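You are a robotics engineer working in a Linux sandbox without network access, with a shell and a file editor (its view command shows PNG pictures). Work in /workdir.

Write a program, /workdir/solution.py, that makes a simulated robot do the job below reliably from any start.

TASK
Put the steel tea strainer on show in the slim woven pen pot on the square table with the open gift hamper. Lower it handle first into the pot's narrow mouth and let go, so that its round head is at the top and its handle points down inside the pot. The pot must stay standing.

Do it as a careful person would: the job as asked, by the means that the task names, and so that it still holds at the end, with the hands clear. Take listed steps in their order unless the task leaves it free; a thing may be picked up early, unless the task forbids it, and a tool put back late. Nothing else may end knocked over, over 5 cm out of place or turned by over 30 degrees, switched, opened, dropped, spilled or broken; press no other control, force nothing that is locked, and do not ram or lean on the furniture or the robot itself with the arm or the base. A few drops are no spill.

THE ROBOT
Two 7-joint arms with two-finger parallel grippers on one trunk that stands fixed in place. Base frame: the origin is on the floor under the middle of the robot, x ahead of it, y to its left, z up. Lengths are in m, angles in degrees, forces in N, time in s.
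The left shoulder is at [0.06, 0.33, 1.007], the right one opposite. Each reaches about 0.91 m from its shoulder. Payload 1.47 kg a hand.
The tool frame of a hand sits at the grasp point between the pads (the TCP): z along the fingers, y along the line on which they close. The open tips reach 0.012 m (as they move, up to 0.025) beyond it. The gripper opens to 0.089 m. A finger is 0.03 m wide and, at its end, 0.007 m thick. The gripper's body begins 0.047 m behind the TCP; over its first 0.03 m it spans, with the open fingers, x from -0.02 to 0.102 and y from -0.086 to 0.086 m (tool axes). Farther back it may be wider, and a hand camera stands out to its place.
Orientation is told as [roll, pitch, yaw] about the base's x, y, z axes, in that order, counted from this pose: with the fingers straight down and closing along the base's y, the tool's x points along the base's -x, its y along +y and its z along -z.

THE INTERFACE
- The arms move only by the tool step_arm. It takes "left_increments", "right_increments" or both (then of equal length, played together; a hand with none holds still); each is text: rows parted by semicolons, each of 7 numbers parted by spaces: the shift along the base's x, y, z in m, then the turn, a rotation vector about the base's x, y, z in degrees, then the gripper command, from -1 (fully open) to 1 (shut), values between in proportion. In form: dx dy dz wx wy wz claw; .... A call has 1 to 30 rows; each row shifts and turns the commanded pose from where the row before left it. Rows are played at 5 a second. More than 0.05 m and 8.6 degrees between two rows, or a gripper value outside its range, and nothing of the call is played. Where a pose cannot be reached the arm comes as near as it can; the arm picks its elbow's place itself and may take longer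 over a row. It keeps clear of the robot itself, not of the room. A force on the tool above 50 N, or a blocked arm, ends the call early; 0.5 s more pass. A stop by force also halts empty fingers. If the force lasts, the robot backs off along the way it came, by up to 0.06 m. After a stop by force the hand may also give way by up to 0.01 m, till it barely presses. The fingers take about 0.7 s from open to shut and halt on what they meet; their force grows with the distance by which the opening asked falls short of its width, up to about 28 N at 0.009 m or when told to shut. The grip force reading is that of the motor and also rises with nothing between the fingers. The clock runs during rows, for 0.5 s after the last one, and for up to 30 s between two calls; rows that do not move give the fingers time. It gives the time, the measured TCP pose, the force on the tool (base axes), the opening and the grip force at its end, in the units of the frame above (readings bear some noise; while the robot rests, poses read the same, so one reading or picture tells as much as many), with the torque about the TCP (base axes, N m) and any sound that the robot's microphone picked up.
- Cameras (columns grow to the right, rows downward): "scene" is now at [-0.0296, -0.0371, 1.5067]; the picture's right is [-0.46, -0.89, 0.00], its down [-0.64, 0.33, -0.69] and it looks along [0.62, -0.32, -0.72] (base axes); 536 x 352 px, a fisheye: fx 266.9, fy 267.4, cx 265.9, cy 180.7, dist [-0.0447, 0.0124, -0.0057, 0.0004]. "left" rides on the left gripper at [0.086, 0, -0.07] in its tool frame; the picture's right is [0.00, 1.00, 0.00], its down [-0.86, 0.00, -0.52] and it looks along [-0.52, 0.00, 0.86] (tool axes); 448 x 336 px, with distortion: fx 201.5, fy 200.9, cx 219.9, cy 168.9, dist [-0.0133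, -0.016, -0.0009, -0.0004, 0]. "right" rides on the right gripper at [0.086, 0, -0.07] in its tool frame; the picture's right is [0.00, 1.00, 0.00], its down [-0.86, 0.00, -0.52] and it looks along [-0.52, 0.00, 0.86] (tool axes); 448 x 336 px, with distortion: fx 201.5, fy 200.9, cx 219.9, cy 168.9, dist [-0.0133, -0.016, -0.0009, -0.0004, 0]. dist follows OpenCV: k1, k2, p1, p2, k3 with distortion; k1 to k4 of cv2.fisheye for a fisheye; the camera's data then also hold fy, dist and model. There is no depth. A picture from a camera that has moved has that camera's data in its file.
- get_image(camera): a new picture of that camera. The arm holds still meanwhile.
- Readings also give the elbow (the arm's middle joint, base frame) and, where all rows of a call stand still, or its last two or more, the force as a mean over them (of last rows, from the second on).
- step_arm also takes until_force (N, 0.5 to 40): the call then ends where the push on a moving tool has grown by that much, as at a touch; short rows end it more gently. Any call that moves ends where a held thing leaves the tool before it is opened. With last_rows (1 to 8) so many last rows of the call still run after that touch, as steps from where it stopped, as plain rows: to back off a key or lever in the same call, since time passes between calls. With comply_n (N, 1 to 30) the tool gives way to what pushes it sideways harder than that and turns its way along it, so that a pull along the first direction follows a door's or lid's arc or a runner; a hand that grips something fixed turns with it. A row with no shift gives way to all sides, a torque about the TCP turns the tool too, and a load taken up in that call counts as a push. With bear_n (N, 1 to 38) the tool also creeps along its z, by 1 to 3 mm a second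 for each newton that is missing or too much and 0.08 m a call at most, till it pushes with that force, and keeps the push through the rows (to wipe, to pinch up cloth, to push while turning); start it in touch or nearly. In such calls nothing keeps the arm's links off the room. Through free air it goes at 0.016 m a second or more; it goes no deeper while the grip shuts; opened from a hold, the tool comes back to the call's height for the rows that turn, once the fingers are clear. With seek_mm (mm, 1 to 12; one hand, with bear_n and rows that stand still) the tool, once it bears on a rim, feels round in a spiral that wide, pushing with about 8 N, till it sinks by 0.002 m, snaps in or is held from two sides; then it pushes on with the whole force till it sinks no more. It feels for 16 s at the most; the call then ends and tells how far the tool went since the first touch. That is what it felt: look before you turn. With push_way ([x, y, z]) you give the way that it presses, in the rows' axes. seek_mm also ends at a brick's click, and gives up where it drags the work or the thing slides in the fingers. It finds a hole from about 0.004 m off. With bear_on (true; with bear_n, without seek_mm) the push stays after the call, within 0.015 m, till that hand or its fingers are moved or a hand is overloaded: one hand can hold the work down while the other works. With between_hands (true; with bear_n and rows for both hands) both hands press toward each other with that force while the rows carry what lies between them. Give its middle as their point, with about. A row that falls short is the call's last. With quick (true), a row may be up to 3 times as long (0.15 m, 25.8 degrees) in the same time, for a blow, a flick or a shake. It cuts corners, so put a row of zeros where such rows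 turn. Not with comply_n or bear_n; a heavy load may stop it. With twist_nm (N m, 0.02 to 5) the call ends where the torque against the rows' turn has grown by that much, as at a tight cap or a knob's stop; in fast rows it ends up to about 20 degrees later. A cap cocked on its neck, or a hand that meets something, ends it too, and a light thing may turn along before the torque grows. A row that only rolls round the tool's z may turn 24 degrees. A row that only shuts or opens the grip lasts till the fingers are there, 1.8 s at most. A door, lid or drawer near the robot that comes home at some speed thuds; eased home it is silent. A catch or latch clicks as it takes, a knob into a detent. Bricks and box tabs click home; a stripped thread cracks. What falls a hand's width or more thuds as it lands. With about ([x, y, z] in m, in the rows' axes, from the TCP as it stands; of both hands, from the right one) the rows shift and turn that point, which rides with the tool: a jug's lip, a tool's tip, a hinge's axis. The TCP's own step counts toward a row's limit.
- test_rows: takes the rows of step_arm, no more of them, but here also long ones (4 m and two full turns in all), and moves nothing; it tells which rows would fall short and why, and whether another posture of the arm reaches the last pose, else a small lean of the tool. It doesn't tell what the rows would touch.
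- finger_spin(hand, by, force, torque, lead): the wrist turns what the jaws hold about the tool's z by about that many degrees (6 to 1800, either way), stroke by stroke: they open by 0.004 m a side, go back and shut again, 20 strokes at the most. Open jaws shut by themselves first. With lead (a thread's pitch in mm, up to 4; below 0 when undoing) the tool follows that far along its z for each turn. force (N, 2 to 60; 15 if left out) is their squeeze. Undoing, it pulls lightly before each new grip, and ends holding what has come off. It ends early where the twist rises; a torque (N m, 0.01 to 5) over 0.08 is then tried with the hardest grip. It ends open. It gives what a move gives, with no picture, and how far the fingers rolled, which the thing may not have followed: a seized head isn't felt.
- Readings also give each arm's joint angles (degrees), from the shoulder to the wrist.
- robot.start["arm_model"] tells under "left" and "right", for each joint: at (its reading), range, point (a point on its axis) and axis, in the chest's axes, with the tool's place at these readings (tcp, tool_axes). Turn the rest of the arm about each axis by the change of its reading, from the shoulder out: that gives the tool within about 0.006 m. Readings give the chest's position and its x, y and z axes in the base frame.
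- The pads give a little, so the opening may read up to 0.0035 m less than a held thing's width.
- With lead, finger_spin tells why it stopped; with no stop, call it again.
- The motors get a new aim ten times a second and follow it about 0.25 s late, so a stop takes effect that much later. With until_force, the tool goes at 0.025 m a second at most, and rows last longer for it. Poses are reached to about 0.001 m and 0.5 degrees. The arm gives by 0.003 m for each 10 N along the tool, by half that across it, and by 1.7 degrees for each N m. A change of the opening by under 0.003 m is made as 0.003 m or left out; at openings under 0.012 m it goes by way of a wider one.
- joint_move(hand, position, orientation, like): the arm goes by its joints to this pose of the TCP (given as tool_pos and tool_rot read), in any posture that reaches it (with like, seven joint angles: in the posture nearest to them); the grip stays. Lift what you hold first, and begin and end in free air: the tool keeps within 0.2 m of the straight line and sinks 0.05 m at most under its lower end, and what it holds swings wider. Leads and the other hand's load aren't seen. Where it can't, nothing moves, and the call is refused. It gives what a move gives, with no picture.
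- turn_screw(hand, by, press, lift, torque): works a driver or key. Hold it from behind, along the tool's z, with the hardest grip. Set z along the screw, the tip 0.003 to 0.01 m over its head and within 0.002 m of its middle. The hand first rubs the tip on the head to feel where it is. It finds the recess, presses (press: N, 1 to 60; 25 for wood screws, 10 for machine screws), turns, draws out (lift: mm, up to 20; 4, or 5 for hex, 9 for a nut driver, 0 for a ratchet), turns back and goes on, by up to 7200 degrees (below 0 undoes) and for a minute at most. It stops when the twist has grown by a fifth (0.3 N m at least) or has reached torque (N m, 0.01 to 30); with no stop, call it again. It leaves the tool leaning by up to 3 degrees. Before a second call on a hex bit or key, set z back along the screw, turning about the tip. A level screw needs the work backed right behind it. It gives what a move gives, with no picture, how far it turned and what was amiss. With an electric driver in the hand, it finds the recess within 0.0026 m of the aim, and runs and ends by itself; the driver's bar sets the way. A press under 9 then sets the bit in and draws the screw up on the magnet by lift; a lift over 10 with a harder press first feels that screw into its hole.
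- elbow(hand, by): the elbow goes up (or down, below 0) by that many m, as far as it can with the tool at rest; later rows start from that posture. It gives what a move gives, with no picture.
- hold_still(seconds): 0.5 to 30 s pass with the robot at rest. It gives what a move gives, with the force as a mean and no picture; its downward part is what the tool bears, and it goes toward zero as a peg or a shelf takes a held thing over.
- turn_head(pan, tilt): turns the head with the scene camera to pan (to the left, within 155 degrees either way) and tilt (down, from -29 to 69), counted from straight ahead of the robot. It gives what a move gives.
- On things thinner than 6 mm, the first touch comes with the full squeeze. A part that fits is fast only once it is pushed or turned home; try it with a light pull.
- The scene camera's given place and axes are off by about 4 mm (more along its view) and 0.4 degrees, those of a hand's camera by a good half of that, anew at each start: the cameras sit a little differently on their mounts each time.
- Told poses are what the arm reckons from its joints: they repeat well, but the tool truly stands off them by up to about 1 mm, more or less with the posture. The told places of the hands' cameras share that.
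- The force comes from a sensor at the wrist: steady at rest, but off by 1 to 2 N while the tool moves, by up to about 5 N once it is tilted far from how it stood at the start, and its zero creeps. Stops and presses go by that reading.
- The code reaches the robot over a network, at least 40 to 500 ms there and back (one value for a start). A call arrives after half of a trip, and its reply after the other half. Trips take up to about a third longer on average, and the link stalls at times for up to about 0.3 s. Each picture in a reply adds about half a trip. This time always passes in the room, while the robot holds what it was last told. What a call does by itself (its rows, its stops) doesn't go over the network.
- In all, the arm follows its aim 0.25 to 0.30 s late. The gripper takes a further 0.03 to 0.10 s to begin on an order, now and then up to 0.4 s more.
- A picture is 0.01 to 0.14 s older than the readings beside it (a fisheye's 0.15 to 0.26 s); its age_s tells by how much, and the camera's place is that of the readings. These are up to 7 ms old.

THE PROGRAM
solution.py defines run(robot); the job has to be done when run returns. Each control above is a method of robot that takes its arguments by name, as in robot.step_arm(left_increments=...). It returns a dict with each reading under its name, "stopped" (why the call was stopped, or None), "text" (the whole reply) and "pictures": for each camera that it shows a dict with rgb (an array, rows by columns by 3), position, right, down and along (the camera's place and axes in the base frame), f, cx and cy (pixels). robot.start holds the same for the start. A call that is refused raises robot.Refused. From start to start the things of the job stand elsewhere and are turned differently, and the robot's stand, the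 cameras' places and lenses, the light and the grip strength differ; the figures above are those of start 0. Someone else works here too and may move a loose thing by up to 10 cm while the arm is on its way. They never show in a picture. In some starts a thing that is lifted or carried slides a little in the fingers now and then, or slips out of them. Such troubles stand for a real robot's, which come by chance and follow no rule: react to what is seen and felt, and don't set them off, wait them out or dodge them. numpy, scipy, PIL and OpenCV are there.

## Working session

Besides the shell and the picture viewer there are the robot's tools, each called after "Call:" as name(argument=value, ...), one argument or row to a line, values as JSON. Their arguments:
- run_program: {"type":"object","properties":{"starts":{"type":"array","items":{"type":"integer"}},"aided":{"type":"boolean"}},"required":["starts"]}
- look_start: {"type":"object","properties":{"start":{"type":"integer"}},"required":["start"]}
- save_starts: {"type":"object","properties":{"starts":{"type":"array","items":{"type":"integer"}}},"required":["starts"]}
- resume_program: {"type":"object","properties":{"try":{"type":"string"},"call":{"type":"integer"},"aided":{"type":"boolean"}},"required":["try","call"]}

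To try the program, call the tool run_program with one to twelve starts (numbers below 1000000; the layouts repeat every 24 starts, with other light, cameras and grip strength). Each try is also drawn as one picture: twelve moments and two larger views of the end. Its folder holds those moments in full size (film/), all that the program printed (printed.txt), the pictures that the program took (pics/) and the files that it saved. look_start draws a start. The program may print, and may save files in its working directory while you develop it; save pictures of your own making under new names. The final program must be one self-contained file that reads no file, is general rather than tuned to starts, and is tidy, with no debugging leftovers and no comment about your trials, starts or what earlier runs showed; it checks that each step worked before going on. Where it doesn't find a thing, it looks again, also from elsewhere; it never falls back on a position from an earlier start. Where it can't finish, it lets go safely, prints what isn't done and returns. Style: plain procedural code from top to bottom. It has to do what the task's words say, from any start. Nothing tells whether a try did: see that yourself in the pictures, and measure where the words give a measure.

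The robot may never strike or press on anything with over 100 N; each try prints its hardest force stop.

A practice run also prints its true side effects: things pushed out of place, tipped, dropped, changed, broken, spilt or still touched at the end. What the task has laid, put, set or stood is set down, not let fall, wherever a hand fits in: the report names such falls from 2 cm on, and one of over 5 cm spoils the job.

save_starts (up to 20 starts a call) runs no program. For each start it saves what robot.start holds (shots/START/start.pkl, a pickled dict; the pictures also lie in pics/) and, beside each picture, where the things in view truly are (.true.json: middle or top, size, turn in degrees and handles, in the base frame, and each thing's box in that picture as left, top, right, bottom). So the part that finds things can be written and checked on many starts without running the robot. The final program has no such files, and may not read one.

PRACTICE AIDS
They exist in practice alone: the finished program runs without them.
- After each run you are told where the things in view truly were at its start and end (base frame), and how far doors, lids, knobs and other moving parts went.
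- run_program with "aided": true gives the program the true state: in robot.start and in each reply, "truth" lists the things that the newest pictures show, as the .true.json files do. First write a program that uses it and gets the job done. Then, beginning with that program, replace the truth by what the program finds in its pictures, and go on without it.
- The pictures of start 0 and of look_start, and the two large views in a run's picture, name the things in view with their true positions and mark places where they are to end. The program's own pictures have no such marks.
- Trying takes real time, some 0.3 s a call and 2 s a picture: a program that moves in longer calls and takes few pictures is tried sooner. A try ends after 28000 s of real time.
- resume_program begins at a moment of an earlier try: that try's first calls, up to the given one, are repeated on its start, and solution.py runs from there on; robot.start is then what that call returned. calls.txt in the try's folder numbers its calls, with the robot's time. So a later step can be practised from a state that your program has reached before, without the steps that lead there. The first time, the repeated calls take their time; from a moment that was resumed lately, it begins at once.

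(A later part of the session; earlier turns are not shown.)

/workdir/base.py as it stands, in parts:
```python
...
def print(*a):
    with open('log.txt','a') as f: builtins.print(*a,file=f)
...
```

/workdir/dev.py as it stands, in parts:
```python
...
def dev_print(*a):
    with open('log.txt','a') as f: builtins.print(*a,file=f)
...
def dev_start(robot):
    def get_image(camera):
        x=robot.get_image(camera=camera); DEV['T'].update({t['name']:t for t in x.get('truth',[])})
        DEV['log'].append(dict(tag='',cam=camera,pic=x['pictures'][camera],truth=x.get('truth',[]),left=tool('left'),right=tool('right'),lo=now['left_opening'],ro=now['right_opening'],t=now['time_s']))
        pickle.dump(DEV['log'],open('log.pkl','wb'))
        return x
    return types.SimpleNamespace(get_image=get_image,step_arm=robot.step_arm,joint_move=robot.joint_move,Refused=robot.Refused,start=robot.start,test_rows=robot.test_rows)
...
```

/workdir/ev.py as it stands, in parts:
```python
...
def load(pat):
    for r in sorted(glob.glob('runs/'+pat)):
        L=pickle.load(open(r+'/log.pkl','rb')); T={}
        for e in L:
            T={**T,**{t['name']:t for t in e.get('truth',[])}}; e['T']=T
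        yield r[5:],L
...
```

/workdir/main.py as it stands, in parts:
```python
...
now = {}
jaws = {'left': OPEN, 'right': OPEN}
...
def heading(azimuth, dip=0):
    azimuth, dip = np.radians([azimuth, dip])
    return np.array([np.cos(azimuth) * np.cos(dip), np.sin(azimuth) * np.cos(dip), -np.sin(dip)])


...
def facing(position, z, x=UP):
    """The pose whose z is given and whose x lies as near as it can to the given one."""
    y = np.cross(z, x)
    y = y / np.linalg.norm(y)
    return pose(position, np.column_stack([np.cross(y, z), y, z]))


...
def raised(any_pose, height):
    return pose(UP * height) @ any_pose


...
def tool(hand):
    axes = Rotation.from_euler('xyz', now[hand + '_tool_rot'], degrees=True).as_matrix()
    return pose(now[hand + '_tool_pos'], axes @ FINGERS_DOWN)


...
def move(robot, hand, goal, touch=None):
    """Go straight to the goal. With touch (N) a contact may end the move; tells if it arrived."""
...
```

```bash
cd /workdir && cat tab.py reach.py plan1.py; python3 tab.py; cat lib.py | head -50
```

```text
import pickle, json, numpy as np, cv2
for s in range(24):
    d=pickle.load(open(f'shots/{s}/start.pkl','rb'))
    T={}
    for c in ['scene','left','right']:
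        for t in json.load(open(f'shots/{s}/pics/000_{c}.true.json'))['things']: T[t['name']]=t
    print(s, d['left_tool_pos'], d['right_tool_pos'], d['head pan, tilt'], d['chest position'], d['pictures']['scene']['position'])
    for n in sorted(T):
        t=T[n]; print('    ',n,t['centre'],t['size'],t['yaw'],t['tilt'],t['foot_top_z'],t.get('handles',''))
rows=[]
for g in range(4):
    ims=[cv2.imread(f'shots/{s}/pics/000_scene.png') for s in range(g*6,g*6+6)]
    cv2.imwrite(f'pics/scenes{g}.png',np.vstack([np.hstack(ims[:3]),np.hstack(ims[3:])]))
import pickle, json, numpy as np
for s in range(24):
    T={}
    for c in ['scene','left','right']:
        for t in json.load(open(f'shots/{s}/pics/000_{c}.true.json'))['things']: T[t['name']]=t
    c=np.array(T['tea strainer']['centre']); H=c+[-0.033,-0.033,0.013]; P=np.array(T['woven pen pot']['centre']); P[2]=0.77
    L=np.array([.06,.33,1.007]);R=L*[1,-1,1]
    f=lambda a,b:'%.3f/%.3f/%4.0f'%(np.linalg.norm((a-b)[:2]),np.linalg.norm(a-b),np.degrees(np.arctan2(*(a-b)[1::-1])))
    print(s,'head L',f(H,L),'R',f(H,R),' pot L',f(P,L),'R',f(P,R),' pot-head',np.round((P-H)[:2],3))
d=pickle.load(open('shots/0/start.pkl','rb'))
for h in ['left','right']:
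    m=d['arm_model'][h]; p=np.array(m['point'])
    print(np.linalg.norm(p[3]-p[0]),np.linalg.norm(p[4]-p[3]),np.linalg.norm(np.array(m['tcp'])-p[4]),np.array(m['tcp'])-p[4])
from kin import *
np.set_printoptions(suppress=True,precision=0,linewidth=200)
PL=[-20,55,60,90,-40,80,-100]; PR=[-20,55,60,90,-40,80,30]
for s in [21,0,5,2,9,8,11]:
    H,P=layout(s); h=dirv(45,14)
    out=[]
    for a in range(0,60,5):
        R=frame(dirv(-45,90-a),-h); p=H+0.065*h-0.012*R[:,2]
        if slack('left',p,R)>0.012: break
    q,e=ik('left',p,R,PL); print(s,'pick lean',a,'%.3f'%slack('left',p,R),q,'%.4f'%e)
    az=np.degrees(np.arctan2(P[1]+.33,P[0]-.06))
    for el in (45,35,25):
        R=frame(dirv(az,el),[0,0,1]); p=P+[0,0,0.025]-0.008*R[:,2]
        q,e=ik('right',p,R,PR); q2,e2=ik('right',p+[0,0,.14],R,q,PR); print('    place',el,'%.3f'%slack('right',p,R),q,'%.4f'%e,'%.3f'%slack('right',p+[0,0,.14],R),q2)
for X in [[0.6,0.05,0.88],[0.68,0.05,0.88],[0.74,0.05,0.88],[0.7,0.15,0.88]]:
  for fw in (0,30,60):
    for a in (0,35):
        X=np.array(X); naz=90-a/2
        n=dirv(naz,0); h=dirv(naz-90,90-fw); v=np.cross(h,n)
        zR=h*np.cos(np.radians(57))+n*np.sin(np.radians(57)); RR=frame(zR,-h)
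        zL=(-n*np.cos(np.radians(a))+v*np.sin(np.radians(a)))*np.cos(np.radians(14))+h*np.sin(np.radians(14))
        RL=frame(zL,-h); pL=X+0.065*h-0.012*RL[:,2]; pR=X-0.008*zR
        ql,el=ik('left',pL,RL,PL); qr,er=ik('right',pR,RR,PR)
        print(X*100,fw,a,'L %.3f'%slack('left',pL,RL),ql,'%.4f'%el,'R %.3f'%slack('right',pR,RR),qr,'%.4f'%er)
0 [0.4527, 0.2831, 0.9963] [0.4463, -0.122, 0.9896] [-27.2, 46.0] [0.0, 0.0001, 1.0069] [-0.0296 -0.0371  1.5067]
     agarbatti stick [0.616, 0.05, 0.712] [0.003, 0.003, 0.15] -135.0 8 [0.637, 0.786] 
     incense box [0.774, -0.103, 0.737] [0.055, 0.026, 0.235] -143.0 0 [0.62, 0.855] 
     incense holder [0.61, 0.044, 0.641] [0.09, 0.09, 0.03] -135.0 0 [0.626, 0.656] 
     tea strainer [0.675, 0.173, 0.65] [0.184, 0.065, 0.047] -135.0 0 [0.626, 0.673] [[0.704, 0.202, 0.64]]
     woven pen pot [0.701, -0.048, 0.683] [0.074, 0.072, 0.125] 106.0 0 [0.62, 0.745] 
1 [0.4379, 0.1495, 1.0371] [0.493, -0.2643, 0.9769] [-12.9, 43.8] [-0.0, -0.0001, 1.0069] [-0.021  -0.0186  1.51  ]
     agarbatti stick [0.588, -0.041, 0.712] [0.003, 0.003, 0.15] -135.0 8 [0.637, 0.786] 
     incense box [0.747, -0.194, 0.737] [0.055, 0.026, 0.235] -143.0 0 [0.62, 0.855] 
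     incense holder [0.582, -0.047, 0.641] [0.09, 0.09, 0.03] -135.0 0 [0.626, 0.656] 
     snack jar [0.809, -0.066, 0.726] [0.078, 0.078, 0.085] -146.0 0 [0.684, 0.769] 
     tea strainer [0.648, 0.082, 0.65] [0.184, 0.065, 0.047] -135.0 0 [0.626, 0.673] [[0.676, 0.111, 0.64]]
     woven pen pot [0.661, -0.146, 0.683] [0.074, 0.072, 0.125] 170.0 0 [0.62, 0.745] 
2 [0.4485, 0.1148, 1.0589] [0.42, -0.2805, 1.0304] [-34.6, 26.6] [0.0, 0.0001, 1.0071] [-0.0256 -0.0527  1.5366]
     tea strainer [0.8, 0.048, 0.65] [0.184, 0.065, 0.047] -135.0 0 [0.626, 0.673] [[0.829, 0.077, 0.64]]
     woven pen pot [0.823, -0.172, 0.683] [0.074, 0.072, 0.125] -175.0 0 [0.62, 0.745] 
3 [0.4768, 0.1203, 0.9787] [0.4163, -0.2024, 1.0143] [2.3, 50.2] [0.0, 0.0002, 1.0071] [-0.0244  0.0032  1.5009]
     agarbatti stick [0.635, -0.065, 0.712] [0.003, 0.003, 0.15] -135.0 8 [0.637, 0.786] 
     incense holder [0.629, -0.071, 0.641] [0.09, 0.09, 0.03] -135.0 0 [0.626, 0.656] 
     oval woven mat [0.684, 0.023, 0.623] [0.308, 0.176, 0.006] -135.0 0 [0.62, 0.626] 
     tea strainer [0.694, 0.058, 0.65] [0.184, 0.065, 0.047] -135.0 0 [0.626, 0.673] [[0.723, 0.087, 0.64]]
     woven pen pot [0.712, -0.165, 0.683] [0.074, 0.072, 0.125] 53.0 0 [0.62, 0.745] 
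4 [0.4353, 0.158, 1.0306] [0.4654, -0.2311, 0.9685] [-0.5, 46.2] [-0.0001, -0.0001, 1.007] [-2.0800e-02 -8.0000e-04  1.5064e+00]
     agarbatti stick [0.612, -0.018, 0.712] [0.003, 0.003, 0.15] -135.0 8 [0.637, 0.786] 
     incense box [0.77, -0.17, 0.737] [0.055, 0.026, 0.235] -143.0 0 [0.62, 0.855] 
     incense holder [0.605, -0.024, 0.641] [0.09, 0.09, 0.03] -135.0 0 [0.626, 0.656] 
     tea strainer [0.671, 0.105, 0.65] [0.184, 0.065, 0.047] -135.0 0 [0.626, 0.673] [[0.699, 0.134, 0.64]]
     woven pen pot [0.701, -0.117, 0.683] [0.074, 0.072, 0.125] 117.0 0 [0.62, 0.745] 
5 [0.4489, 0.1115, 1.0422] [0.4281, -0.1757, 1.0501] [10.4, 36.2] [0.0, 0.0, 1.007] [-0.0151  0.0159  1.5213]
     agarbatti stick [0.664, -0.068, 0.712] [0.003, 0.003, 0.15] -135.0 8 [0.637, 0.786] 
     tea strainer [0.723, 0.055, 0.65] [0.184, 0.065, 0.047] -135.0 0 [0.626, 0.673] [[0.752, 0.083, 0.64]]
     woven pen pot [0.769, -0.14, 0.683] [0.074, 0.072, 0.125] -135.0 0 [0.62, 0.745] 
6 [0.5553, 0.1583, 0.961] [0.558, -0.2458, 0.9849] [3.7, 25.6] [-0.0001, 0.0001, 1.007] [-0.0091  0.0059  1.5381]
     agarbatti stick [0.636, -0.064, 0.712] [0.003, 0.003, 0.15] -135.0 8 [0.637, 0.786] 
     incense box [0.795, -0.216, 0.737] [0.055, 0.026, 0.235] -143.0 0 [0.62, 0.855] 
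     incense holder [0.63, -0.07, 0.641] [0.09, 0.09, 0.03] -135.0 0 [0.626, 0.656] 
     oval woven mat [0.686, 0.024, 0.623] [0.308, 0.176, 0.006] -135.0 0 [0.62, 0.626] 
     snack jar [0.857, -0.089, 0.726] [0.078, 0.078, 0.085] -146.0 0 [0.684, 0.769] 
     tea strainer [0.696, 0.06, 0.65] [0.184, 0.065, 0.047] -135.0 0 [0.626, 0.673] [[0.724, 0.088, 0.64]]
     woven pen pot [0.742, -0.135, 0.683] [0.074, 0.072, 0.125] -135.0 0 [0.62, 0.745] 
7 [0.6081, 0.255, 0.9602] [0.4493, -0.2299, 1.0525] [-8.3, 67.2] [0.0001, -0.0, 1.0071] [-0.0442 -0.0085  1.4806]
     agarbatti stick [0.631, -0.069, 0.712] [0.003, 0.003, 0.15] -135.0 8 [0.637, 0.786] 
     oval woven mat [0.68, 0.019, 0.623] [0.308, 0.176, 0.006] -135.0 0 [0.62, 0.626] 
     snack jar [0.947, 0.075, 0.736] [0.076, 0.076, 0.105] -178.0 0 [0.684, 0.789] 
     tea strainer [0.69, 0.054, 0.65] [0.184, 0.065, 0.047] -135.0 0 [0.626, 0.673] [[0.719, 0.082, 0.64]]
     woven pen pot [0.736, -0.141, 0.683] [0.074, 0.072, 0.125] -135.0 0 [0.62, 0.745] 
8 [0.5993, 0.1688, 0.9753] [0.4113, -0.2118, 1.0553] [-41.8, 47.0] [0.0, -0.0001, 1.0069] [-0.042  -0.0537  1.5054]
     agarbatti stick [0.743, -0.148, 0.712] [0.003, 0.003, 0.15] -135.0 8 [0.637, 0.786] 
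     tea strainer [0.803, -0.025, 0.65] [0.184, 0.065, 0.047] -135.0 0 [0.626, 0.673] [[0.831, 0.004, 0.64]]
     woven pen pot [0.849, -0.219, 0.683] [0.074, 0.072, 0.125] -135.0 0 [0.62, 0.745] 
9 [0.4731, 0.2481, 0.9605] [0.4276, -0.1768, 1.0013] [-24.7, 24.1] [-0.0001, -0.0002, 1.007] [-0.0171 -0.0391  1.5405]
     agarbatti stick [0.778, 0.078, 0.712] [0.003, 0.003, 0.15] -135.0 8 [0.637, 0.786] 
     tea strainer [0.837, 0.201, 0.65] [0.184, 0.065, 0.047] -135.0 0 [0.626, 0.673] [[0.866, 0.229, 0.64]]
     woven pen pot [0.867, -0.01, 0.683] [0.074, 0.072, 0.125] -179.0 0 [0.62, 0.745] 
10 [0.5769, 0.1581, 0.971] [0.5219, -0.2785, 0.9866] [27.9, 34.4] [-0.0001, -0.0001, 1.0071] [-0.023   0.0419  1.5241]
     agarbatti stick [0.576, -0.053, 0.712] [0.003, 0.003, 0.15] -135.0 8 [0.637, 0.786] 
     hamper insert [0.84, 0.012, 0.654] [0.275, 0.132, 0.06] -102.0 0 [0.624, 0.684] 
     incense box [0.882, 0.024, 0.756] [0.055, 0.026, 0.145] -115.0 0 [0.684, 0.829] 
     incense holder [0.57, -0.059, 0.641] [0.09, 0.09, 0.03] -135.0 0 [0.626, 0.656] 
     oval woven mat [0.626, 0.035, 0.623] [0.308, 0.176, 0.006] -135.0 0 [0.62, 0.626] 
     snack jar [0.797, -0.078, 0.726] [0.078, 0.078, 0.085] -146.0 0 [0.684, 0.769] 
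     spice jar [0.853, -0.032, 0.725] [0.056, 0.056, 0.082] -154.0 0 [0.684, 0.766] 
     tea strainer [0.636, 0.07, 0.65] [0.184, 0.065, 0.047] -135.0 0 [0.626, 0.673] [[0.664, 0.099, 0.64]]
     woven pen pot [0.67, -0.129, 0.683] [0.074, 0.072, 0.125] -54.0 0 [0.62, 0.745] 
11 [0.4292, 0.1731, 1.0255] [0.546, -0.2337, 0.9995] [15.7, 38.4] [-0.0001, 0.0002, 1.007] [-0.0183  0.0235  1.5179]
     agarbatti stick [0.762, -0.096, 0.712] [0.003, 0.003, 0.15] -135.0 8 [0.637, 0.786] 
     incense holder [0.756, -0.102, 0.641] [0.09, 0.09, 0.03] -135.0 0 [0.626, 0.656] 
     tea strainer [0.822, 0.027, 0.65] [0.184, 0.065, 0.047] -135.0 0 [0.626, 0.673] [[0.85, 0.055, 0.64]]
     woven pen pot [0.868, -0.167, 0.683] [0.074, 0.072, 0.125] -135.0 0 [0.62, 0.745] 
12 [0.4908, 0.2541, 1.004] [0.4399, -0.1463, 1.0513] [6.1, 39.1] [0.0001, -0.0001, 1.007] [-0.0159  0.0092  1.5169]
     agarbatti stick [0.752, 0.052, 0.712] [0.003, 0.003, 0.15] -135.0 8 [0.637, 0.786] 
     tea strainer [0.811, 0.175, 0.65] [0.184, 0.065, 0.047] -135.0 0 [0.626, 0.673] [[0.839, 0.203, 0.64]]
     woven pen pot [0.817, -0.054, 0.683] [0.074, 0.072, 0.125] 33.0 0 [0.62, 0.745] 
13 [0.5979, 0.1689, 0.9678] [0.4271, -0.1778, 1.0574] [-4.0, 28.0] [-0.0001, 0.0, 1.0071] [-0.01   -0.0064  1.5342]
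     agarbatti stick [0.708, -0.042, 0.712] [0.003, 0.003, 0.15] -135.0 8 [0.637, 0.786] 
     incense holder [0.701, -0.048, 0.641] [0.09, 0.09, 0.03] -135.0 0 [0.626, 0.656] 
     oval woven mat [0.757, 0.046, 0.623] [0.308, 0.176, 0.006] -135.0 0 [0.62, 0.626] 
     snack jar [0.945, 0.06, 0.718] [0.056, 0.056, 0.068] -162.0 0 [0.684, 0.752] 
     tea strainer [0.767, 0.081, 0.65] [0.184, 0.065, 0.047] -135.0 0 [0.626, 0.673] [[0.796, 0.11, 0.64]]
     woven pen pot [0.813, -0.113, 0.683] [0.074, 0.072, 0.125] -135.0 0 [0.62, 0.745] 
14 [0.4597, 0.0528, 0.9932] [0.4691, -0.3189, 1.0164] [2.9, 47.6] [0.0001, 0.0002, 1.007] [-0.0221  0.004   1.5045]
     agarbatti stick [0.635, -0.136, 0.712] [0.003, 0.003, 0.15] -135.0 8 [0.637, 0.786] 
     incense box [0.793, -0.288, 0.737] [0.055, 0.026, 0.235] -143.0 0 [0.62, 0.855] 
     incense holder [0.629, -0.142, 0.641] [0.09, 0.09, 0.03] -135.0 0 [0.626, 0.656] 
     oval woven mat [0.684, -0.048, 0.623] [0.308, 0.176, 0.006] -135.0 0 [0.62, 0.626] 
     tea strainer [0.694, -0.013, 0.65] [0.184, 0.065, 0.047] -135.0 0 [0.626, 0.673] [[0.723, 0.016, 0.64]]
     woven pen pot [0.706, -0.243, 0.683] [0.074, 0.072, 0.125] -140.0 0 [0.62, 0.745] 
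15 [0.4725, 0.2485, 0.9986] [0.4442, -0.131, 1.0319] [3.7, 37.8] [0.0, -0.0, 1.0071] [-0.0147  0.0057  1.5189]
     agarbatti stick [0.669, 0.068, 0.712] [0.003, 0.003, 0.15] -135.0 8 [0.637, 0.786] 
     tea strainer [0.728, 0.191, 0.65] [0.184, 0.065, 0.047] -135.0 0 [0.626, 0.673] [[0.757, 0.219, 0.64]]
     woven pen pot [0.76, -0.039, 0.683] [0.074, 0.072, 0.125] -156.0 0 [0.62, 0.745] 
16 [0.4387, 0.1476, 1.0327] [0.5439, -0.2711, 0.9914] [27.9, 32.7] [0.0002, -0.0003, 1.0072] [-0.0222  0.0421  1.5267]
     agarbatti stick [0.708, 0.008, 0.712] [0.003, 0.003, 0.15] -135.0 8 [0.637, 0.786] 
     incense box [0.866, -0.145, 0.737] [0.055, 0.026, 0.235] -143.0 0 [0.62, 0.855] 
     tea strainer [0.767, 0.131, 0.65] [0.184, 0.065, 0.047] -135.0 0 [0.626, 0.673] [[0.796, 0.159, 0.64]]
     woven pen pot [0.786, -0.102, 0.683] [0.074, 0.072, 0.125] -118.0 0 [0.62, 0.745] 
17 [0.3974, 0.2376, 1.0658] [0.4367, -0.1538, 1.0298] [25.3, 25.3] [0.0001, 0.0, 1.0068] [-0.0178  0.0398  1.5386]
     tea strainer [0.786, 0.149, 0.65] [0.184, 0.065, 0.047] -135.0 0 [0.626, 0.673] [[0.814, 0.178, 0.64]]
     woven pen pot [0.832, -0.045, 0.683] [0.074, 0.072, 0.125] -135.0 0 [0.62, 0.745] 
18 [0.4754, 0.2179, 0.9649] [0.4367, -0.1535, 1.0409] [1.6, 41.5] [0.0001, -0.0001, 1.0069] [-0.0172  0.0023  1.5132]
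     agarbatti stick [0.61, -0.015, 0.712] [0.003, 0.003, 0.15] -135.0 8 [0.637, 0.786] 
     incense box [0.769, -0.167, 0.737] [0.055, 0.026, 0.235] -143.0 0 [0.62, 0.855] 
     incense holder [0.604, -0.021, 0.641] [0.09, 0.09, 0.03] -135.0 0 [0.626, 0.656] 
     oval woven mat [0.66, 0.073, 0.623] [0.308, 0.176, 0.006] -135.0 0 [0.62, 0.626] 
     tea strainer [0.67, 0.108, 0.65] [0.184, 0.065, 0.047] -135.0 0 [0.626, 0.673] [[0.698, 0.137, 0.64]]
     woven pen pot [0.716, -0.086, 0.683] [0.074, 0.072, 0.125] -135.0 0 [0.62, 0.745] 
19 [0.3142, 0.2339, 0.979] [0.4424, -0.138, 1.0153] [1.9, 50.2] [-0.0001, -0.0003, 1.0071] [-0.0244  0.0025  1.501 ]
     agarbatti stick [0.571, 0.095, 0.712] [0.003, 0.003, 0.15] -135.0 8 [0.637, 0.786] 
     incense box [0.73, -0.058, 0.737] [0.055, 0.026, 0.235] -143.0 0 [0.62, 0.855] 
     tea strainer [0.631, 0.218, 0.65] [0.184, 0.065, 0.047] -135.0 0 [0.626, 0.673] [[0.659, 0.246, 0.64]]
     woven pen pot [0.662, -0.003, 0.683] [0.074, 0.072, 0.125] -142.0 0 [0.62, 0.745] 
20 [0.4284, 0.1749, 1.0271] [0.4607, -0.2673, 0.9795] [20.7, 48.7] [-0.0001, -0.0, 1.0071] [-0.0281  0.0279  1.503 ]
     agarbatti stick [0.636, -0.04, 0.712] [0.003, 0.003, 0.15] -135.0 8 [0.637, 0.786] 
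     incense box [0.794, -0.193, 0.737] [0.055, 0.026, 0.235] -143.0 0 [0.62, 0.855] 
     incense holder [0.629, -0.047, 0.641] [0.09, 0.09, 0.03] -135.0 0 [0.626, 0.656] 
     tea strainer [0.695, 0.083, 0.65] [0.184, 0.065, 0.047] -135.0 0 [0.626, 0.673] [[0.723, 0.111, 0.64]]
     woven pen pot [0.702, -0.143, 0.683] [0.074, 0.072, 0.125] -55.0 0 [0.62, 0.745] 
21 [0.5104, 0.3798, 0.9753] [0.4551, -0.0831, 0.9866] [42.8, 44.1] [-0.0002, -0.0, 1.0069] [-0.0412  0.0563  1.5094]
     agarbatti stick [0.546, 0.191, 0.712] [0.003, 0.003, 0.15] -135.0 8 [0.637, 0.786] 
     incense box [0.852, 0.268, 0.756] [0.055, 0.026, 0.145] -115.0 0 [0.684, 0.829] 
     incense holder [0.539, 0.185, 0.641] [0.09, 0.09, 0.03] -135.0 0 [0.626, 0.656] 
     oval woven mat [0.595, 0.279, 0.623] [0.308, 0.176, 0.006] -135.0 0 [0.62, 0.626] 
     snack jar [0.862, 0.335, 0.736] [0.076, 0.076, 0.105] -178.0 0 [0.684, 0.789] 
     spice jar [0.823, 0.212, 0.725] [0.056, 0.056, 0.082] -154.0 0 [0.684, 0.766] 
     tea strainer [0.605, 0.314, 0.65] [0.184, 0.065, 0.047] -135.0 0 [0.626, 0.673] [[0.634, 0.342, 0.64]]
     woven pen pot [0.604, 0.076, 0.683] [0.074, 0.072, 0.125] -141.0 0 [0.62, 0.745] 
22 [0.4281, 0.1769, 1.0305] [0.5243, -0.2279, 0.9655] [-5.3, 58.0] [0.0, -0.0001, 1.0069] [-0.0327 -0.0065  1.4909]
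     agarbatti stick [0.592, -0.037, 0.712] [0.003, 0.003, 0.15] -135.0 8 [0.637, 0.786] 
     incense box [0.75, -0.19, 0.737] [0.055, 0.026, 0.235] -143.0 0 [0.62, 0.855] 
     incense holder [0.585, -0.044, 0.641] [0.09, 0.09, 0.03] -135.0 0 [0.626, 0.656] 
     snack jar [0.813, -0.062, 0.726] [0.078, 0.078, 0.085] -146.0 0 [0.684, 0.769] 
     tea strainer [0.651, 0.086, 0.65] [0.184, 0.065, 0.047] -135.0 0 [0.626, 0.673] [[0.68, 0.114, 0.64]]
     woven pen pot [0.697, -0.109, 0.683] [0.074, 0.072, 0.125] -135.0 0 [0.62, 0.745] 
23 [0.4437, 0.675, 1.0068] [0.4517, -0.2269, 0.9715] [-31.0, 46.7] [0.0, -0.0001, 1.007] [-0.0328 -0.0417  1.5057]
     tea strainer [0.816, 0.103, 0.65] [0.184, 0.065, 0.047] -135.0 0 [0.626, 0.673] [[0.844, 0.132, 0.64]]
     woven pen pot [0.865, -0.112, 0.683] [0.074, 0.072, 0.125] -68.0 0 [0.62, 0.745] 
import numpy as np, cv2, json, pickle, glob
from scipy.spatial.transform import Rotation as Rot
def load(f):
    f=f.replace('.png','')
    p=json.load(open(f+'.json'))
    for k in ['position','right','down','along','dist']: p[k]=np.array(p[k])
    p['rgb']=cv2.imread(f+'.png')[:,:,::-1].copy()
    return p
def project(p,X):
    d=(np.asarray(X)-p['position'])@np.array([p['right'],p['down'],p['along']]).T
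    z=np.maximum(d[...,2],1e-3); x=d[...,0]/z; y=d[...,1]/z; k=p['dist']; r2=x*x+y*y
    if p['model']=='fisheye':
        r=np.sqrt(r2)+1e-9; t=np.arctan(r); t2=t*t
        s=t*(1+t2*(k[0]+t2*(k[1]+t2*(k[2]+t2*k[3]))))/r; u,v=x*s,y*s
    else:
        q=np.minimum(r2,2.5); s=1+q*(k[0]+q*(k[1]+q*k[4]))
        u=x*s+2*k[2]*x*y+k[3]*(r2+2*x*x); v=y*s+k[2]*(r2+2*y*y)+2*k[3]*x*y
    return np.stack([u*p['f']+p['cx'],v*p['fy']+p['cy']],-1)
def ray(p,uv):
    K=np.array([[p['f'],0,p['cx']],[0,p['fy'],p['cy']],[0,0,1]]); uv=np.array(uv,float).reshape(-1,1,2)
    n=(cv2.fisheye.undistortPoints(uv,K,p['dist']) if p['model']=='fisheye' else cv2.undistortPoints(uv,K,p['dist'])).reshape(-1,2)
    d=n[:,:1]*p['right']+n[:,1:]*p['down']+p['along']
    return d/np.linalg.norm(d,axis=1,keepdims=True)
def tri(obs):
    A=np.zeros((3,3));b=np.zeros(3)
    for p,uv in obs:
        d=ray(p,uv)[0]; M=np.eye(3)-np.outer(d,d); A+=M; b+=M@p['position']
    X=np.linalg.solve(A,b)
    return X,[np.round(project(p,X)-uv,1) for p,uv in obs]
def crop(p,pts,s=4,m=12,size=None,gamma=0.8,dots=True,col=(0,255,0)):
    uv=project(p,pts); lo=uv.min(0)-m; hi=uv.max(0)+m
    if size is not None: s=min(size[0]/(hi-lo)[0],size[1]/(hi-lo)[1]); sz=size
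    else: sz=tuple(((hi-lo)*s).astype(int))
    M=np.array([[s,0,-lo[0]*s],[0,s,-lo[1]*s]])
    im=cv2.warpAffine(np.ascontiguousarray(p['rgb'][:,:,::-1]),M,sz,flags=cv2.INTER_CUBIC)
    im=(255*(im/255.)**gamma).astype(np.uint8)
    if dots:
        for q in (uv-lo)*s: cv2.circle(im,(int(round(q[0])),int(round(q[1]))),1,col,-1)
    return im
def grid(ims,cols,out='pics/m.png'):
    ims=list(ims)
    while len(ims)%cols: ims.append(ims[0]*0)
    cv2.imwrite(out,np.vstack([np.hstack(ims[i:i+cols]) for i in range(0,len(ims),cols)]))
```

View /workdir/runs/018_start11/film.png

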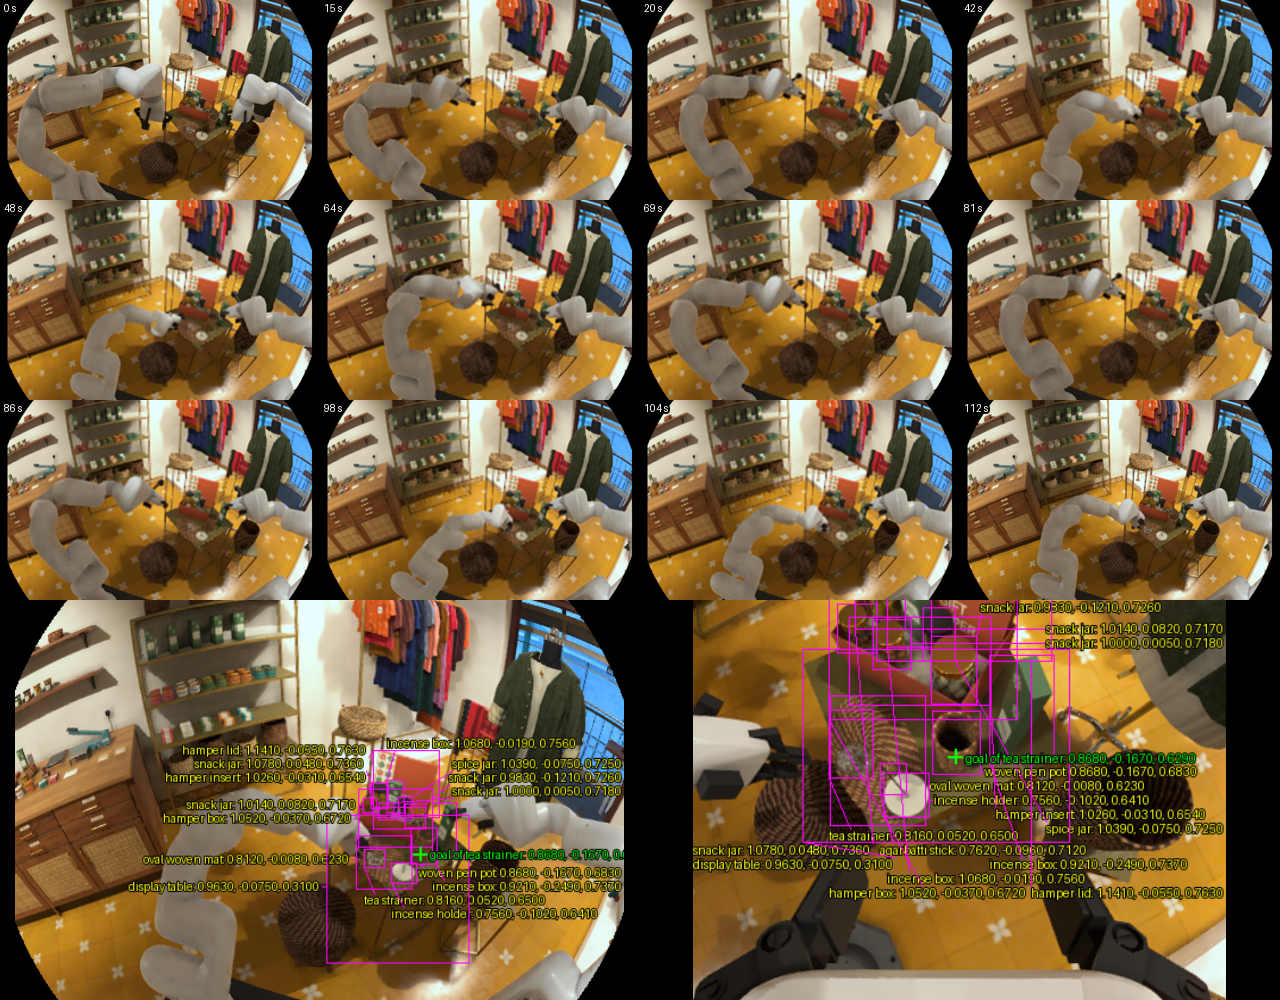

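```bash
cd /workdir && python3 reach.py | cut -c1-120; cat kin.py | head -40
```

```text
0 head L 0.612/0.702/ -18 R 0.748/0.823/  39  pot L 0.744/0.781/ -31 R 0.700/0.739/  24  pot-head [ 0.059 -0.188]
1 head L 0.622/0.711/ -27 R 0.672/0.755/  34  pot L 0.767/0.802/ -38 R 0.629/0.672/  17  pot-head [ 0.046 -0.195]
2 head L 0.774/0.847/ -24 R 0.787/0.859/  26  pot L 0.913/0.944/ -33 R 0.779/0.814/  12  pot-head [ 0.056 -0.187]
3 head L 0.674/0.757/ -27 R 0.698/0.778/  31  pot L 0.819/0.852/ -37 R 0.673/0.713/  14  pot-head [ 0.051 -0.19 ]
4 head L 0.633/0.720/ -24 R 0.704/0.784/  35  pot L 0.781/0.817/ -35 R 0.675/0.716/  18  pot-head [ 0.063 -0.189]
5 head L 0.701/0.781/ -26 R 0.722/0.799/  29  pot L 0.851/0.883/ -34 R 0.734/0.771/  15  pot-head [ 0.079 -0.162]
6 head L 0.675/0.757/ -27 R 0.701/0.781/  31  pot L 0.825/0.859/ -34 R 0.709/0.748/  16  pot-head [ 0.079 -0.162]
7 head L 0.672/0.755/ -27 R 0.693/0.773/  30  pot L 0.824/0.857/ -35 R 0.702/0.741/  16  pot-head [ 0.079 -0.162]
8 head L 0.809/0.879/ -29 R 0.760/0.835/  21  pot L 0.961/0.990/ -35 R 0.797/0.831/   8  pot-head [ 0.079 -0.161]
9 head L 0.761/0.836/ -12 R 0.895/0.959/  34  pot L 0.876/0.907/ -23 R 0.868/0.900/  22  pot-head [ 0.063 -0.178]
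10 head L 0.617/0.706/ -28 R 0.655/0.740/  34  pot L 0.763/0.799/ -37 R 0.642/0.685/  18  pot-head [ 0.067 -0.166]
11 head L 0.803/0.873/ -25 R 0.798/0.869/  24  pot L 0.949/0.978/ -32 R 0.824/0.858/  11  pot-head [ 0.079 -0.161]
12 head L 0.742/0.818/ -15 R 0.859/0.926/  33  pot L 0.849/0.881/ -27 R 0.806/0.840/  20  pot-head [ 0.039 -0.196]
13 head L 0.731/0.808/ -23 R 0.773/0.846/  29  pot L 0.874/0.905/ -30 R 0.784/0.819/  16  pot-head [ 0.079 -0.161]
14 head L 0.709/0.788/ -32 R 0.665/0.748/  25  pot L 0.864/0.895/ -42 R 0.652/0.694/   8  pot-head [ 0.045 -0.197]
15 head L 0.658/0.742/ -15 R 0.801/0.872/  38  pot L 0.791/0.826/ -28 R 0.758/0.794/  23  pot-head [ 0.065 -0.197]
16 head L 0.713/0.791/ -19 R 0.798/0.869/  32  pot L 0.845/0.877/ -31 R 0.761/0.797/  17  pot-head [ 0.052 -0.2  ]
17 head L 0.725/0.803/ -17 R 0.824/0.893/  33  pot L 0.858/0.890/ -26 R 0.823/0.856/  20  pot-head [ 0.079 -0.161]
18 head L 0.631/0.719/ -24 R 0.705/0.784/  35  pot L 0.777/0.812/ -32 R 0.700/0.739/  20  pot-head [ 0.079 -0.161]
19 head L 0.557/0.655/ -15 R 0.745/0.820/  44  pot L 0.688/0.728/ -29 R 0.685/0.725/  29  pot-head [ 0.064 -0.188]
20 head L 0.664/0.748/ -25 R 0.712/0.791/  32  pot L 0.797/0.832/ -36 R 0.669/0.709/  16  pot-head [ 0.04  -0.193]
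21 head L 0.514/0.619/  -5 R 0.797/0.868/  50  pot L 0.600/0.645/ -25 R 0.679/0.719/  37  pot-head [ 0.032 -0.205]
22 head L 0.623/0.712/ -26 R 0.677/0.759/  34  pot L 0.774/0.809/ -35 R 0.674/0.715/  19  pot-head [ 0.079 -0.162]
23 head L 0.768/0.842/ -20 R 0.826/0.895/  29  pot L 0.918/0.948/ -29 R 0.834/0.867/  15  pot-head [ 0.082 -0.182]
0.29767109365875616 0.35115418266055154 0.2583426213384079 [ 0.0589 -0.0491 -0.2467]
0.29771479640756854 0.3511990034154425 0.25821796994012636 [ 0.0662  0.0372 -0.2468]
import numpy as np, pickle, json
from scipy.spatial.transform import Rotation as Rot
D=pickle.load(open('shots/0/start.pkl','rb')); AM=D['arm_model']; CH=np.array(D['chest position'])
def unit(v): v=np.array(v,float); return v/np.linalg.norm(v)
def fk(h,q):
    m=AM[h]; R=np.eye(3); t=CH.copy(); ax=[];pt=[]
    turns=Rot.from_rotvec(np.array(m['axis'])*np.radians(q-np.array(m['at']))[:,None]).as_matrix()
    for a,p,T in zip(m['axis'],np.array(m['point']),turns):
        ax.append(R@a); pt.append(R@p+t); t=t+R@(p-T@p); R=R@T
    return R@m['tcp']+t, R@np.array(m['tool_axes']).T, np.array(ax), np.array(pt)
def ik(h,p,R,q0,pref=None,it=80):
    q=np.array(q0,float); lo,hi=np.array(AM[h]['range']).T; pref=q.copy() if pref is None else np.array(pref)
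    for i in range(it):
        pp,RR,ax,pt=fk(h,q)
        e=np.r_[p-pp,0.3*Rot.from_matrix(R@RR.T).as_rotvec()]
        J=np.vstack([np.cross(ax,pp-pt).T,0.3*ax.T])
        Ji=J.T@np.linalg.inv(J@J.T+2e-4*np.eye(6))
        dq=np.degrees(Ji@e)
        if i<it-25: dq+=0.1*(np.eye(7)-Ji@J)@((pref-q)*[1,1,2,0,.3,.3,.1])
        q=np.clip(q+dq*min(1,15/(np.abs(dq).max()+1e-9)),lo+3,hi-3)
    return q,np.linalg.norm(e)
def frame(z,x):
    z=unit(z); y=unit(np.cross(z,x)); return np.c_[np.cross(y,z),y,z]
def dirv(az,el):
    az,el=np.radians([az,el]); return np.array([np.cos(az)*np.cos(el),np.sin(az)*np.cos(el),-np.sin(el)])
def slack(h,p,R):
    S=np.array([.06,.33 if h=='left' else -.33,1.007]); d=p-0.2468*R[:,2]-S; a=d@R[:,2]; b=np.linalg.norm(d-a*R[:,2])
    return 0.6488-np.hypot(a,b-0.0765)
def layout(s):
    T={}
    for c in ['scene','left','right']:
        for t in json.load(open(f'shots/{s}/pics/000_{c}.true.json'))['things']: T[t['name']]=t
    c=np.array(T['tea strainer']['centre']); P=np.array(T['woven pen pot']['centre']); P[2]=0.745
    return c+[-0.0318,-0.0318,0.011],P
```

```bash
cd /workdir && grep -l "left the tool" runs/*/*.txt; grep -h -B3 -A2 "left the tool" runs/*/log.txt | cut -c1-160 | head -40; grep -n "grasp = \|HANDLE_GRIP =\|return facing(\[0, 0" main_v1.py; for r in runs/01[2-6]*; do echo $r; grep -h HOLD $r/log.txt | cut -c1-100 | head -12; done
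```

```text
runs/010_start10/log.txt
runs/010_start10/printed.txt
  l 90.5 [0.6513, 0.0578, 0.6658] [-4, 67, 23, 106, -23, -32, 69] 0.036 [0.5, 0.1, 0.1] 
  l 92.0 [0.6521, 0.0573, 0.6687] [-4, 67, 23, 107, -24, -32, 69] 0.0032 [1.0, -0.4, 2.5] 
  l 93.4 [0.6506, 0.0581, 0.7263] [-6, 57, 25, 113, -22, -29, 71] 0.0027 [0.5, 0.1, -0.2] 
  l 95.2 [0.6368, 0.0456, 0.7538] [-18, 61, 39, 118, -21, -31, 88] 0.0 [0.6, 0.0, -0.5] stopped in row 6 (left hand): the held thing left the tool; the commande
SETBACK the left hand fell short (stopped in row 6 (left hand): the held thing left the tool; the commanded pose is now the measured one)
  l 96.6 [0.637, 0.0457, 0.7539] [-18, 61, 39, 118, -21, -31, 88] 0.036 [0.5, 0.1, -0.2] 
  l 100.2 [0.5978, 0.089, 0.7923] [-28, 51, 42, 132, -25, -32, 90] 0.036 [0.4, -0.1, -0.3] 
20:HANDLE_GRIP = 0.06
384:    grasp = facing(spot - 0.009 * inward + 0.0143 * UP, heading(yaw - 90, 40), heading(yaw))
392:    return facing([0, 0, 0.014], np.array([0, 1, 0]), [0.94, 0, 0.34]) @ pose([-HANDLE_GRIP, 0, 0])
460:    above, beside, grasp = pick_route(strainer)[2:]
runs/012_start10
HOLD before [ 0.0617 -0.0054  0.0171] 0.12 0.0296
HOLD w0.020 [ 0.0616 -0.0025  0.0198] 0.16 0.0196
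HOLD w0.012 [0.0623 0.0003 0.0202] 0.37 0.0124
HOLD w0.000 [ 0.0617 -0.0012  0.0193] 0.39 0.0032
HOLD up0 [ 0.062  -0.0011  0.0196] 0.38 0.0027
HOLD up1 [ 0.0623 -0.001   0.0198] 0.38 0.0027
HOLD up2 [ 0.0622 -0.0008  0.02  ] 0.38 0.0027
HOLD up3 [ 0.0619 -0.0005  0.0202] 0.38 0.0027
HOLD up4 [ 0.062  -0.0006  0.0205] 0.39 0.0027
HOLD up5 [ 0.0619 -0.0006  0.0202] 0.38 0.0027
runs/013_start10
HOLD closed [ 0.0624 -0.0009  0.018 ] 0.37 0.0032
HOLD up0 [ 0.0625 -0.0016  0.0177] 0.37 0.0032
HOLD up1 [ 0.0621 -0.001   0.0183] 0.37 0.0032
HOLD up2 [ 0.0622 -0.0009  0.0181] 0.37 0.0032
runs/014_start21
HOLD closed [ 0.0662 -0.0008  0.0176] 0.32 0.0033
HOLD up0 [ 0.0647 -0.0002  0.0235] -0.16 0.003
HOLD up1 [ 0.0495 -0.0004  0.0571] -0.87 0.003
HOLD up2 [ 0.0447 -0.0002  0.0638] -0.90 0.003
runs/015_start21
HOLD before [ 0.0642 -0.0067  0.0156] 0.17 0.0296
HOLD before [ 0.0595 -0.0081  0.0116] 0.24 0.0296
HOLD closed [ 0.0614 -0.0006  0.0154] 0.34 0.0033
HOLD up0 [ 0.0617 -0.001   0.0179] -0.20 0.003
HOLD up1 [0.0612 0.0014 0.0208] -0.02 0.003
HOLD up2 [0.0615 0.0027 0.0227] -0.07 0.003
runs/016_start21
```

```bash
cd /workdir && grep -n "" runs/017_start10/calls.txt | sed -n '74,90p' | cut -c1-110; cat > x1.py <<'EOF'

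def run(robot):
    now.update(robot.start); robot=dev_start(robot)
    jaws['left']=0.03
    p=np.array([0.68,0.03,0.675])
    move(robot,'left',facing(p+[0,0,0.1],heading(-45,30),heading(45,14)))
    for dip,roll,w in ((40,0,.03),(35,0,.03),(32,0,.03),(30,0,.03),(27,0,.03),(25,0,.03),(25,14,.03),(30,14,.03),(33,14,.03),(35,14,.03),(30,14,.02),(33,14,.02),(30,14,.045),(35,14,.045)):
        T=facing(p,heading(-45,dip),heading(45,roll)); jaws['left']=w
        move(robot,'left',raised(T,0.006))
        move(robot,'left',raised(T,-0.03),touch=2.5)
        move(robot,'left',raised(T,-0.03),touch=2.5)
        dev_print('TOUCH',dip,roll,w,'%.4f'%(tool('left')[2,3]-0.626),now['left_torque'],now['left_force'])
        move(robot,'left',raised(T,0.006),touch=20)
EOF
cat main.py dev.py x1.py > solution.py
```

```text
74:74 128.1 s step_arm
75:75 129.8 s step_arm
76:76 133.8 s step_arm
77:77 133.9 s get_image
78:78 134.1 s get_image
79:79 136.3 s step_arm
80:80 136.3 s get_image
81:81 136.6 s get_image
82:82 138.3 s step_arm
83:83 144.0 s step_arm
84:84 147.4 s step_arm
85:85 149.7 s step_arm
86:86 151.5 s step_arm
87:87 152.5 s step_arm
88:88 154.2 s step_arm
89:89 154.3 s get_image
90:90 154.4 s get_image
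```

Call:
resume_program(
  try="017_start10",
  call=74,
  aided=false,
)

```text
start 10: the program ran to its end; ended at 227 s after 57 calls; force stops 0; side effects: strainer is still touched; picture: runs/021_start10/film.png
truly, at the start (base frame, m): tea strainer middle [0.636, 0.07, 0.65], turned -135.0 degrees; woven pen pot middle [0.67, -0.129, 0.683], turned -54.0 degrees; agarbatti stick middle [0.576, -0.053, 0.712], turned -135.0 degrees; incense box middle [0.735, -0.206, 0.737], turned -143.0 degrees; snack jar middle [0.828, 0.125, 0.717], turned -170.0 degrees; snack jar middle [0.814, 0.048, 0.718], turned -162.0 degrees; oval woven mat middle [0.626, 0.035, 0.623], turned -135.0 degrees; incense box middle [0.882, 0.024, 0.756], turned -115.0 degrees; snack jar middle [0.892, 0.091, 0.736], turned -178.0 degrees; incense holder middle [0.57, -0.059, 0.641], turned -135.0 degrees; snack jar middle [0.797, -0.078, 0.726], turned -146.0 degrees; spice jar middle [0.853, -0.032, 0.725], turned -154.0 degrees; hamper insert middle [0.84, 0.012, 0.654], turned -102.0 degrees
truly, at the end (base frame, m): tea strainer middle [0.578, -0.179, 0.911], turned 167.0 degrees; woven pen pot middle [0.67, -0.129, 0.683], turned -54.0 degrees; oval woven mat middle [0.636, 0.03, 0.623], turned -138.0 degrees; agarbatti stick middle [0.582, -0.055, 0.712], turned -138.0 degrees; snack jar middle [0.814, 0.048, 0.718], turned -162.0 degrees; incense holder middle [0.575, -0.061, 0.641], turned -138.0 degrees; hamper insert middle [0.84, 0.012, 0.654], turned -102.0 degrees; snack jar middle [0.797, -0.078, 0.726], turned -146.0 degrees; snack jar middle [0.828, 0.125, 0.717], turned -170.0 degrees; spice jar middle [0.853, -0.032, 0.725],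 turned -154.0 degrees; hamper box middle [0.866, 0.007, 0.672], turned -102.0 degrees; display table middle [0.777, -0.032, 0.31], turned -135.0 degrees; incense box middle [0.882, 0.024, 0.756], turned -115.0 degrees; snack jar middle [0.892, 0.091, 0.736], turned -178.0 degrees; incense box middle [0.735, -0.206, 0.737], turned -143.0 degrees; hamper lid middle [0.955, -0.012, 0.763], turned -102.0 degrees
```

```bash
cd /workdir && grep TOUCH runs/021*/log.txt
```

```text
TOUCH 40 0 0.03 0.0337 [0.0, 0.07, -0.04] [0.8, 0.1, 0.5]
TOUCH 35 0 0.03 0.0342 [0.01, 0.09, -0.06] [0.9, 0.1, 0.8]
TOUCH 32 0 0.03 0.0339 [-0.01, 0.07, -0.06] [0.8, 0.2, 0.8]
TOUCH 30 0 0.03 0.0348 [0.0, 0.09, -0.05] [0.3, 0.5, 0.5]
TOUCH 27 0 0.03 0.0384 [0.04, 0.14, -0.05] [0.2, 0.4, 1.0]
TOUCH 25 0 0.03 0.0416 [0.01, 0.09, -0.05] [0.3, 0.4, 0.4]
TOUCH 25 14 0.03 0.0401 [0.05, 0.12, -0.03] [0.0, 0.3, 0.9]
TOUCH 30 14 0.03 0.0346 [0.03, 0.08, -0.03] [0.4, 0.3, 0.5]
TOUCH 33 14 0.03 0.0339 [-0.04, 0.03, -0.04] [0.4, -0.4, 0.8]
TOUCH 35 14 0.03 0.0342 [-0.02, 0.06, -0.06] [0.5, 0.5, 0.6]
TOUCH 30 14 0.02 0.0319 [0.0, 0.07, -0.05] [0.4, 0.4, 0.3]
TOUCH 33 14 0.02 0.0299 [-0.02, 0.02, -0.03] [0.8, 0.0, 1.0]
TOUCH 30 14 0.045 0.0399 [0.01, 0.06, -0.03] [0.6, 0.3, 0.7]
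TOUCH 35 14 0.045 0.0394 [-0.02, 0.06, -0.05] [0.6, 0.2, -0.1]
```

```bash
cd /workdir && tail -32 runs/017_start8/log.txt | cut -c1-175; python3 - <<'EOF'
import ev,numpy as np
for n,L in ev.load('017_start8'):
    for e in L[-8:]:
        p=e['T']['woven pen pot']; s=e['T']['tea strainer']; print(e['t'],e['tag'],p['centre'],p['yaw'],p['tilt'],s['centre'],s['foot_top_z'])
EOF
```

```text
  r 79.5 [0.7773, -0.0664, 0.8679] [-30, 75, 64, 86, -41, 9, -15] 0.0672 [3.8, -4.0, -0.3] 
  l 81.0 [0.7705, -0.0482, 0.8095] [-14, 118, 105, 79, 15, -21, 44] 0.04 [-0.4, -0.1, -0.4] 
  l 82.9 [0.713, 0.0082, 0.8195] [-33, 118, 92, 104, 6, -28, 57] 0.04 [-0.3, -0.2, -0.6] 
  r 84.7 [0.7773, -0.0659, 0.9683] [-32, 66, 69, 87, -37, 16, -12] 0.0672 [2.4, -2.7, -1.3] 
  r 87.3 [0.7273, -0.2353, 0.9645] [-59, 53, 69, 112, -46, 4, -13] 0.0672 [3.4, -2.7, -1.6] 
  l 89.1 [0.7138, 0.0077, 0.9087] [-32, 102, 92, 108, 11, -32, 69] 0.04 [-0.4, -0.2, -0.8] 
  l 93.3 [0.711, -0.0851, 0.8971] [-14, 70, 61, 95, -8, -16, 35] 0.0888 [-0.2, -0.1, -0.7] 
POT close 0.66 [ 0.851 -0.214  0.745] err [2. 5. 0.]
  r 96.8 [0.8464, -0.2151, 0.9379] [8, 44, -2, 88, -19, -9, 19] 0.0672 [3.1, -2.0, -2.3] 
  weave 0.91
FIT hold [ 0.856 -0.214  0.933] [ 0.05 -0.2  -0.98] 0.16 0.94 0.64 err ring [4 2 3] tip [4 0 4]
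  r 99.9 [0.8417, -0.2162, 0.914] [-1, 46, 8, 89, -17, -11, 22] 0.0672 [3.6, -1.7, -2.3] 
  weave 0.91
FIT hold [ 0.853 -0.215  0.909] [-0.02 -0.   -1.  ] 0.17 0.95 0.64 err ring [4 0 5] tip [ 4 -1  4]
  r 103.5 [0.8389, -0.2154, 0.8999] [1, 48, 6, 90, -16, -15, 22] 0.0672 [3.2, -1.8, -2.2] 
  weave 0.92
FIT hold [ 0.85  -0.215  0.895] [ 0.    0.01 -1.  ] 0.23 0.70 0.52 err ring [ 4 -1  3] tip [4 0 4]
  r 108.8 [0.8402, -0.2162, 0.8599] [-1, 53, 8, 88, -18, -18, 20] 0.0672 [3.6, -1.4, -2.3] 
  weave 0.91
FIT hold [ 0.85  -0.215  0.851] [-0.01  0.08 -1.  ] 0.33 0.15 0.30 err ring [8 0 2] tip [ 8 11  1]
  r 116.7 [0.8411, -0.2156, 0.7678] [1, 66, 6, 80, -17, -24, 19] 0.0672 [3.8, -1.5, -1.0] stopped in row 28 (right hand): the force on the tool changed by as much as was asked
  r 117.9 [0.8402, -0.2154, 0.7698] [1, 66, 6, 81, -17, -24, 19] 0.0672 [3.4, -1.6, -2.3] 
FIT down [ 0.851 -0.214  0.765] [-0.  0. -1.]  err ring [ 4 -1  3] tip [ 4 -1  3] foot [0.627, 0.818]
  r 119.3 [0.8402, -0.2153, 0.7699] [1, 66, 6, 81, -17, -24, 19] 0.0848 [3.6, -1.3, -1.9] 
  r 121.3 [0.7581, -0.2371, 0.843] [-1, 43, 4, 111, -17, -32, 19] 0.0848 [3.6, -1.8, -1.5] 
FIT end [ 0.855 -0.224  0.762] [ 0.02  0.11 -0.99] 0.66 0.76 err ring [2 2 0] tip [-6 48  4]
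  l 123.5 [0.7106, -0.0853, 0.8975] [-14, 70, 61, 95, -8, -16, 35] 0.0888 [-0.3, 0.0, -0.5] 
  l 129.3 [0.6725, -0.0326, 0.9214] [-27, 64, 65, 112, -9, -20, 36] 0.0888 [-0.1, -0.1, -0.6] 
  l 132.9 [0.672, -0.032, 0.9609] [-28, 58, 68, 112, -7, -17, 39] 0.0888 [-0.1, -0.1, -0.6] 
  r 134.1 [0.7581, -0.2371, 0.843] [-1, 43, 4, 111, -17, -32, 19] 0.0848 [3.5, -2.1, -1.4] 
  r 139.9 [0.7004, -0.2515, 0.8814] [-3, 31, 5, 126, -19, -34, 20] 0.0848 [3.7, -2.1, -1.4] 
  r 146.3 [0.7007, -0.2513, 0.96] [-10, 20, 11, 126, -27, -24, 28] 0.0848 [3.3, -2.0, -1.6] 
99.9 hold [0.849, -0.219, 0.683] -135.0 0 [0.848, -0.215, 0.866] [0.771, 0.962]
99.9 hold [0.849, -0.219, 0.683] -135.0 0 [0.848, -0.215, 0.866] [0.771, 0.962]
103.5 hold [0.849, -0.219, 0.683] -135.0 0 [0.847, -0.214, 0.853] [0.758, 0.948]
103.5 hold [0.849, -0.219, 0.683] -135.0 0 [0.847, -0.214, 0.853] [0.758, 0.948]
108.8 hold [0.849, -0.219, 0.683] -135.0 0 [0.848, -0.215, 0.813] [0.718, 0.908]
108.8 hold [0.849, -0.219, 0.683] -135.0 0 [0.848, -0.215, 0.813] [0.718, 0.908]
121.3 end [0.849, -0.231, 0.682] -149.0 0 [0.85, -0.235, 0.719] [0.619, 0.819]
121.3 end [0.849, -0.231, 0.682] -149.0 0 [0.85, -0.235, 0.719] [0.619, 0.819]
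```

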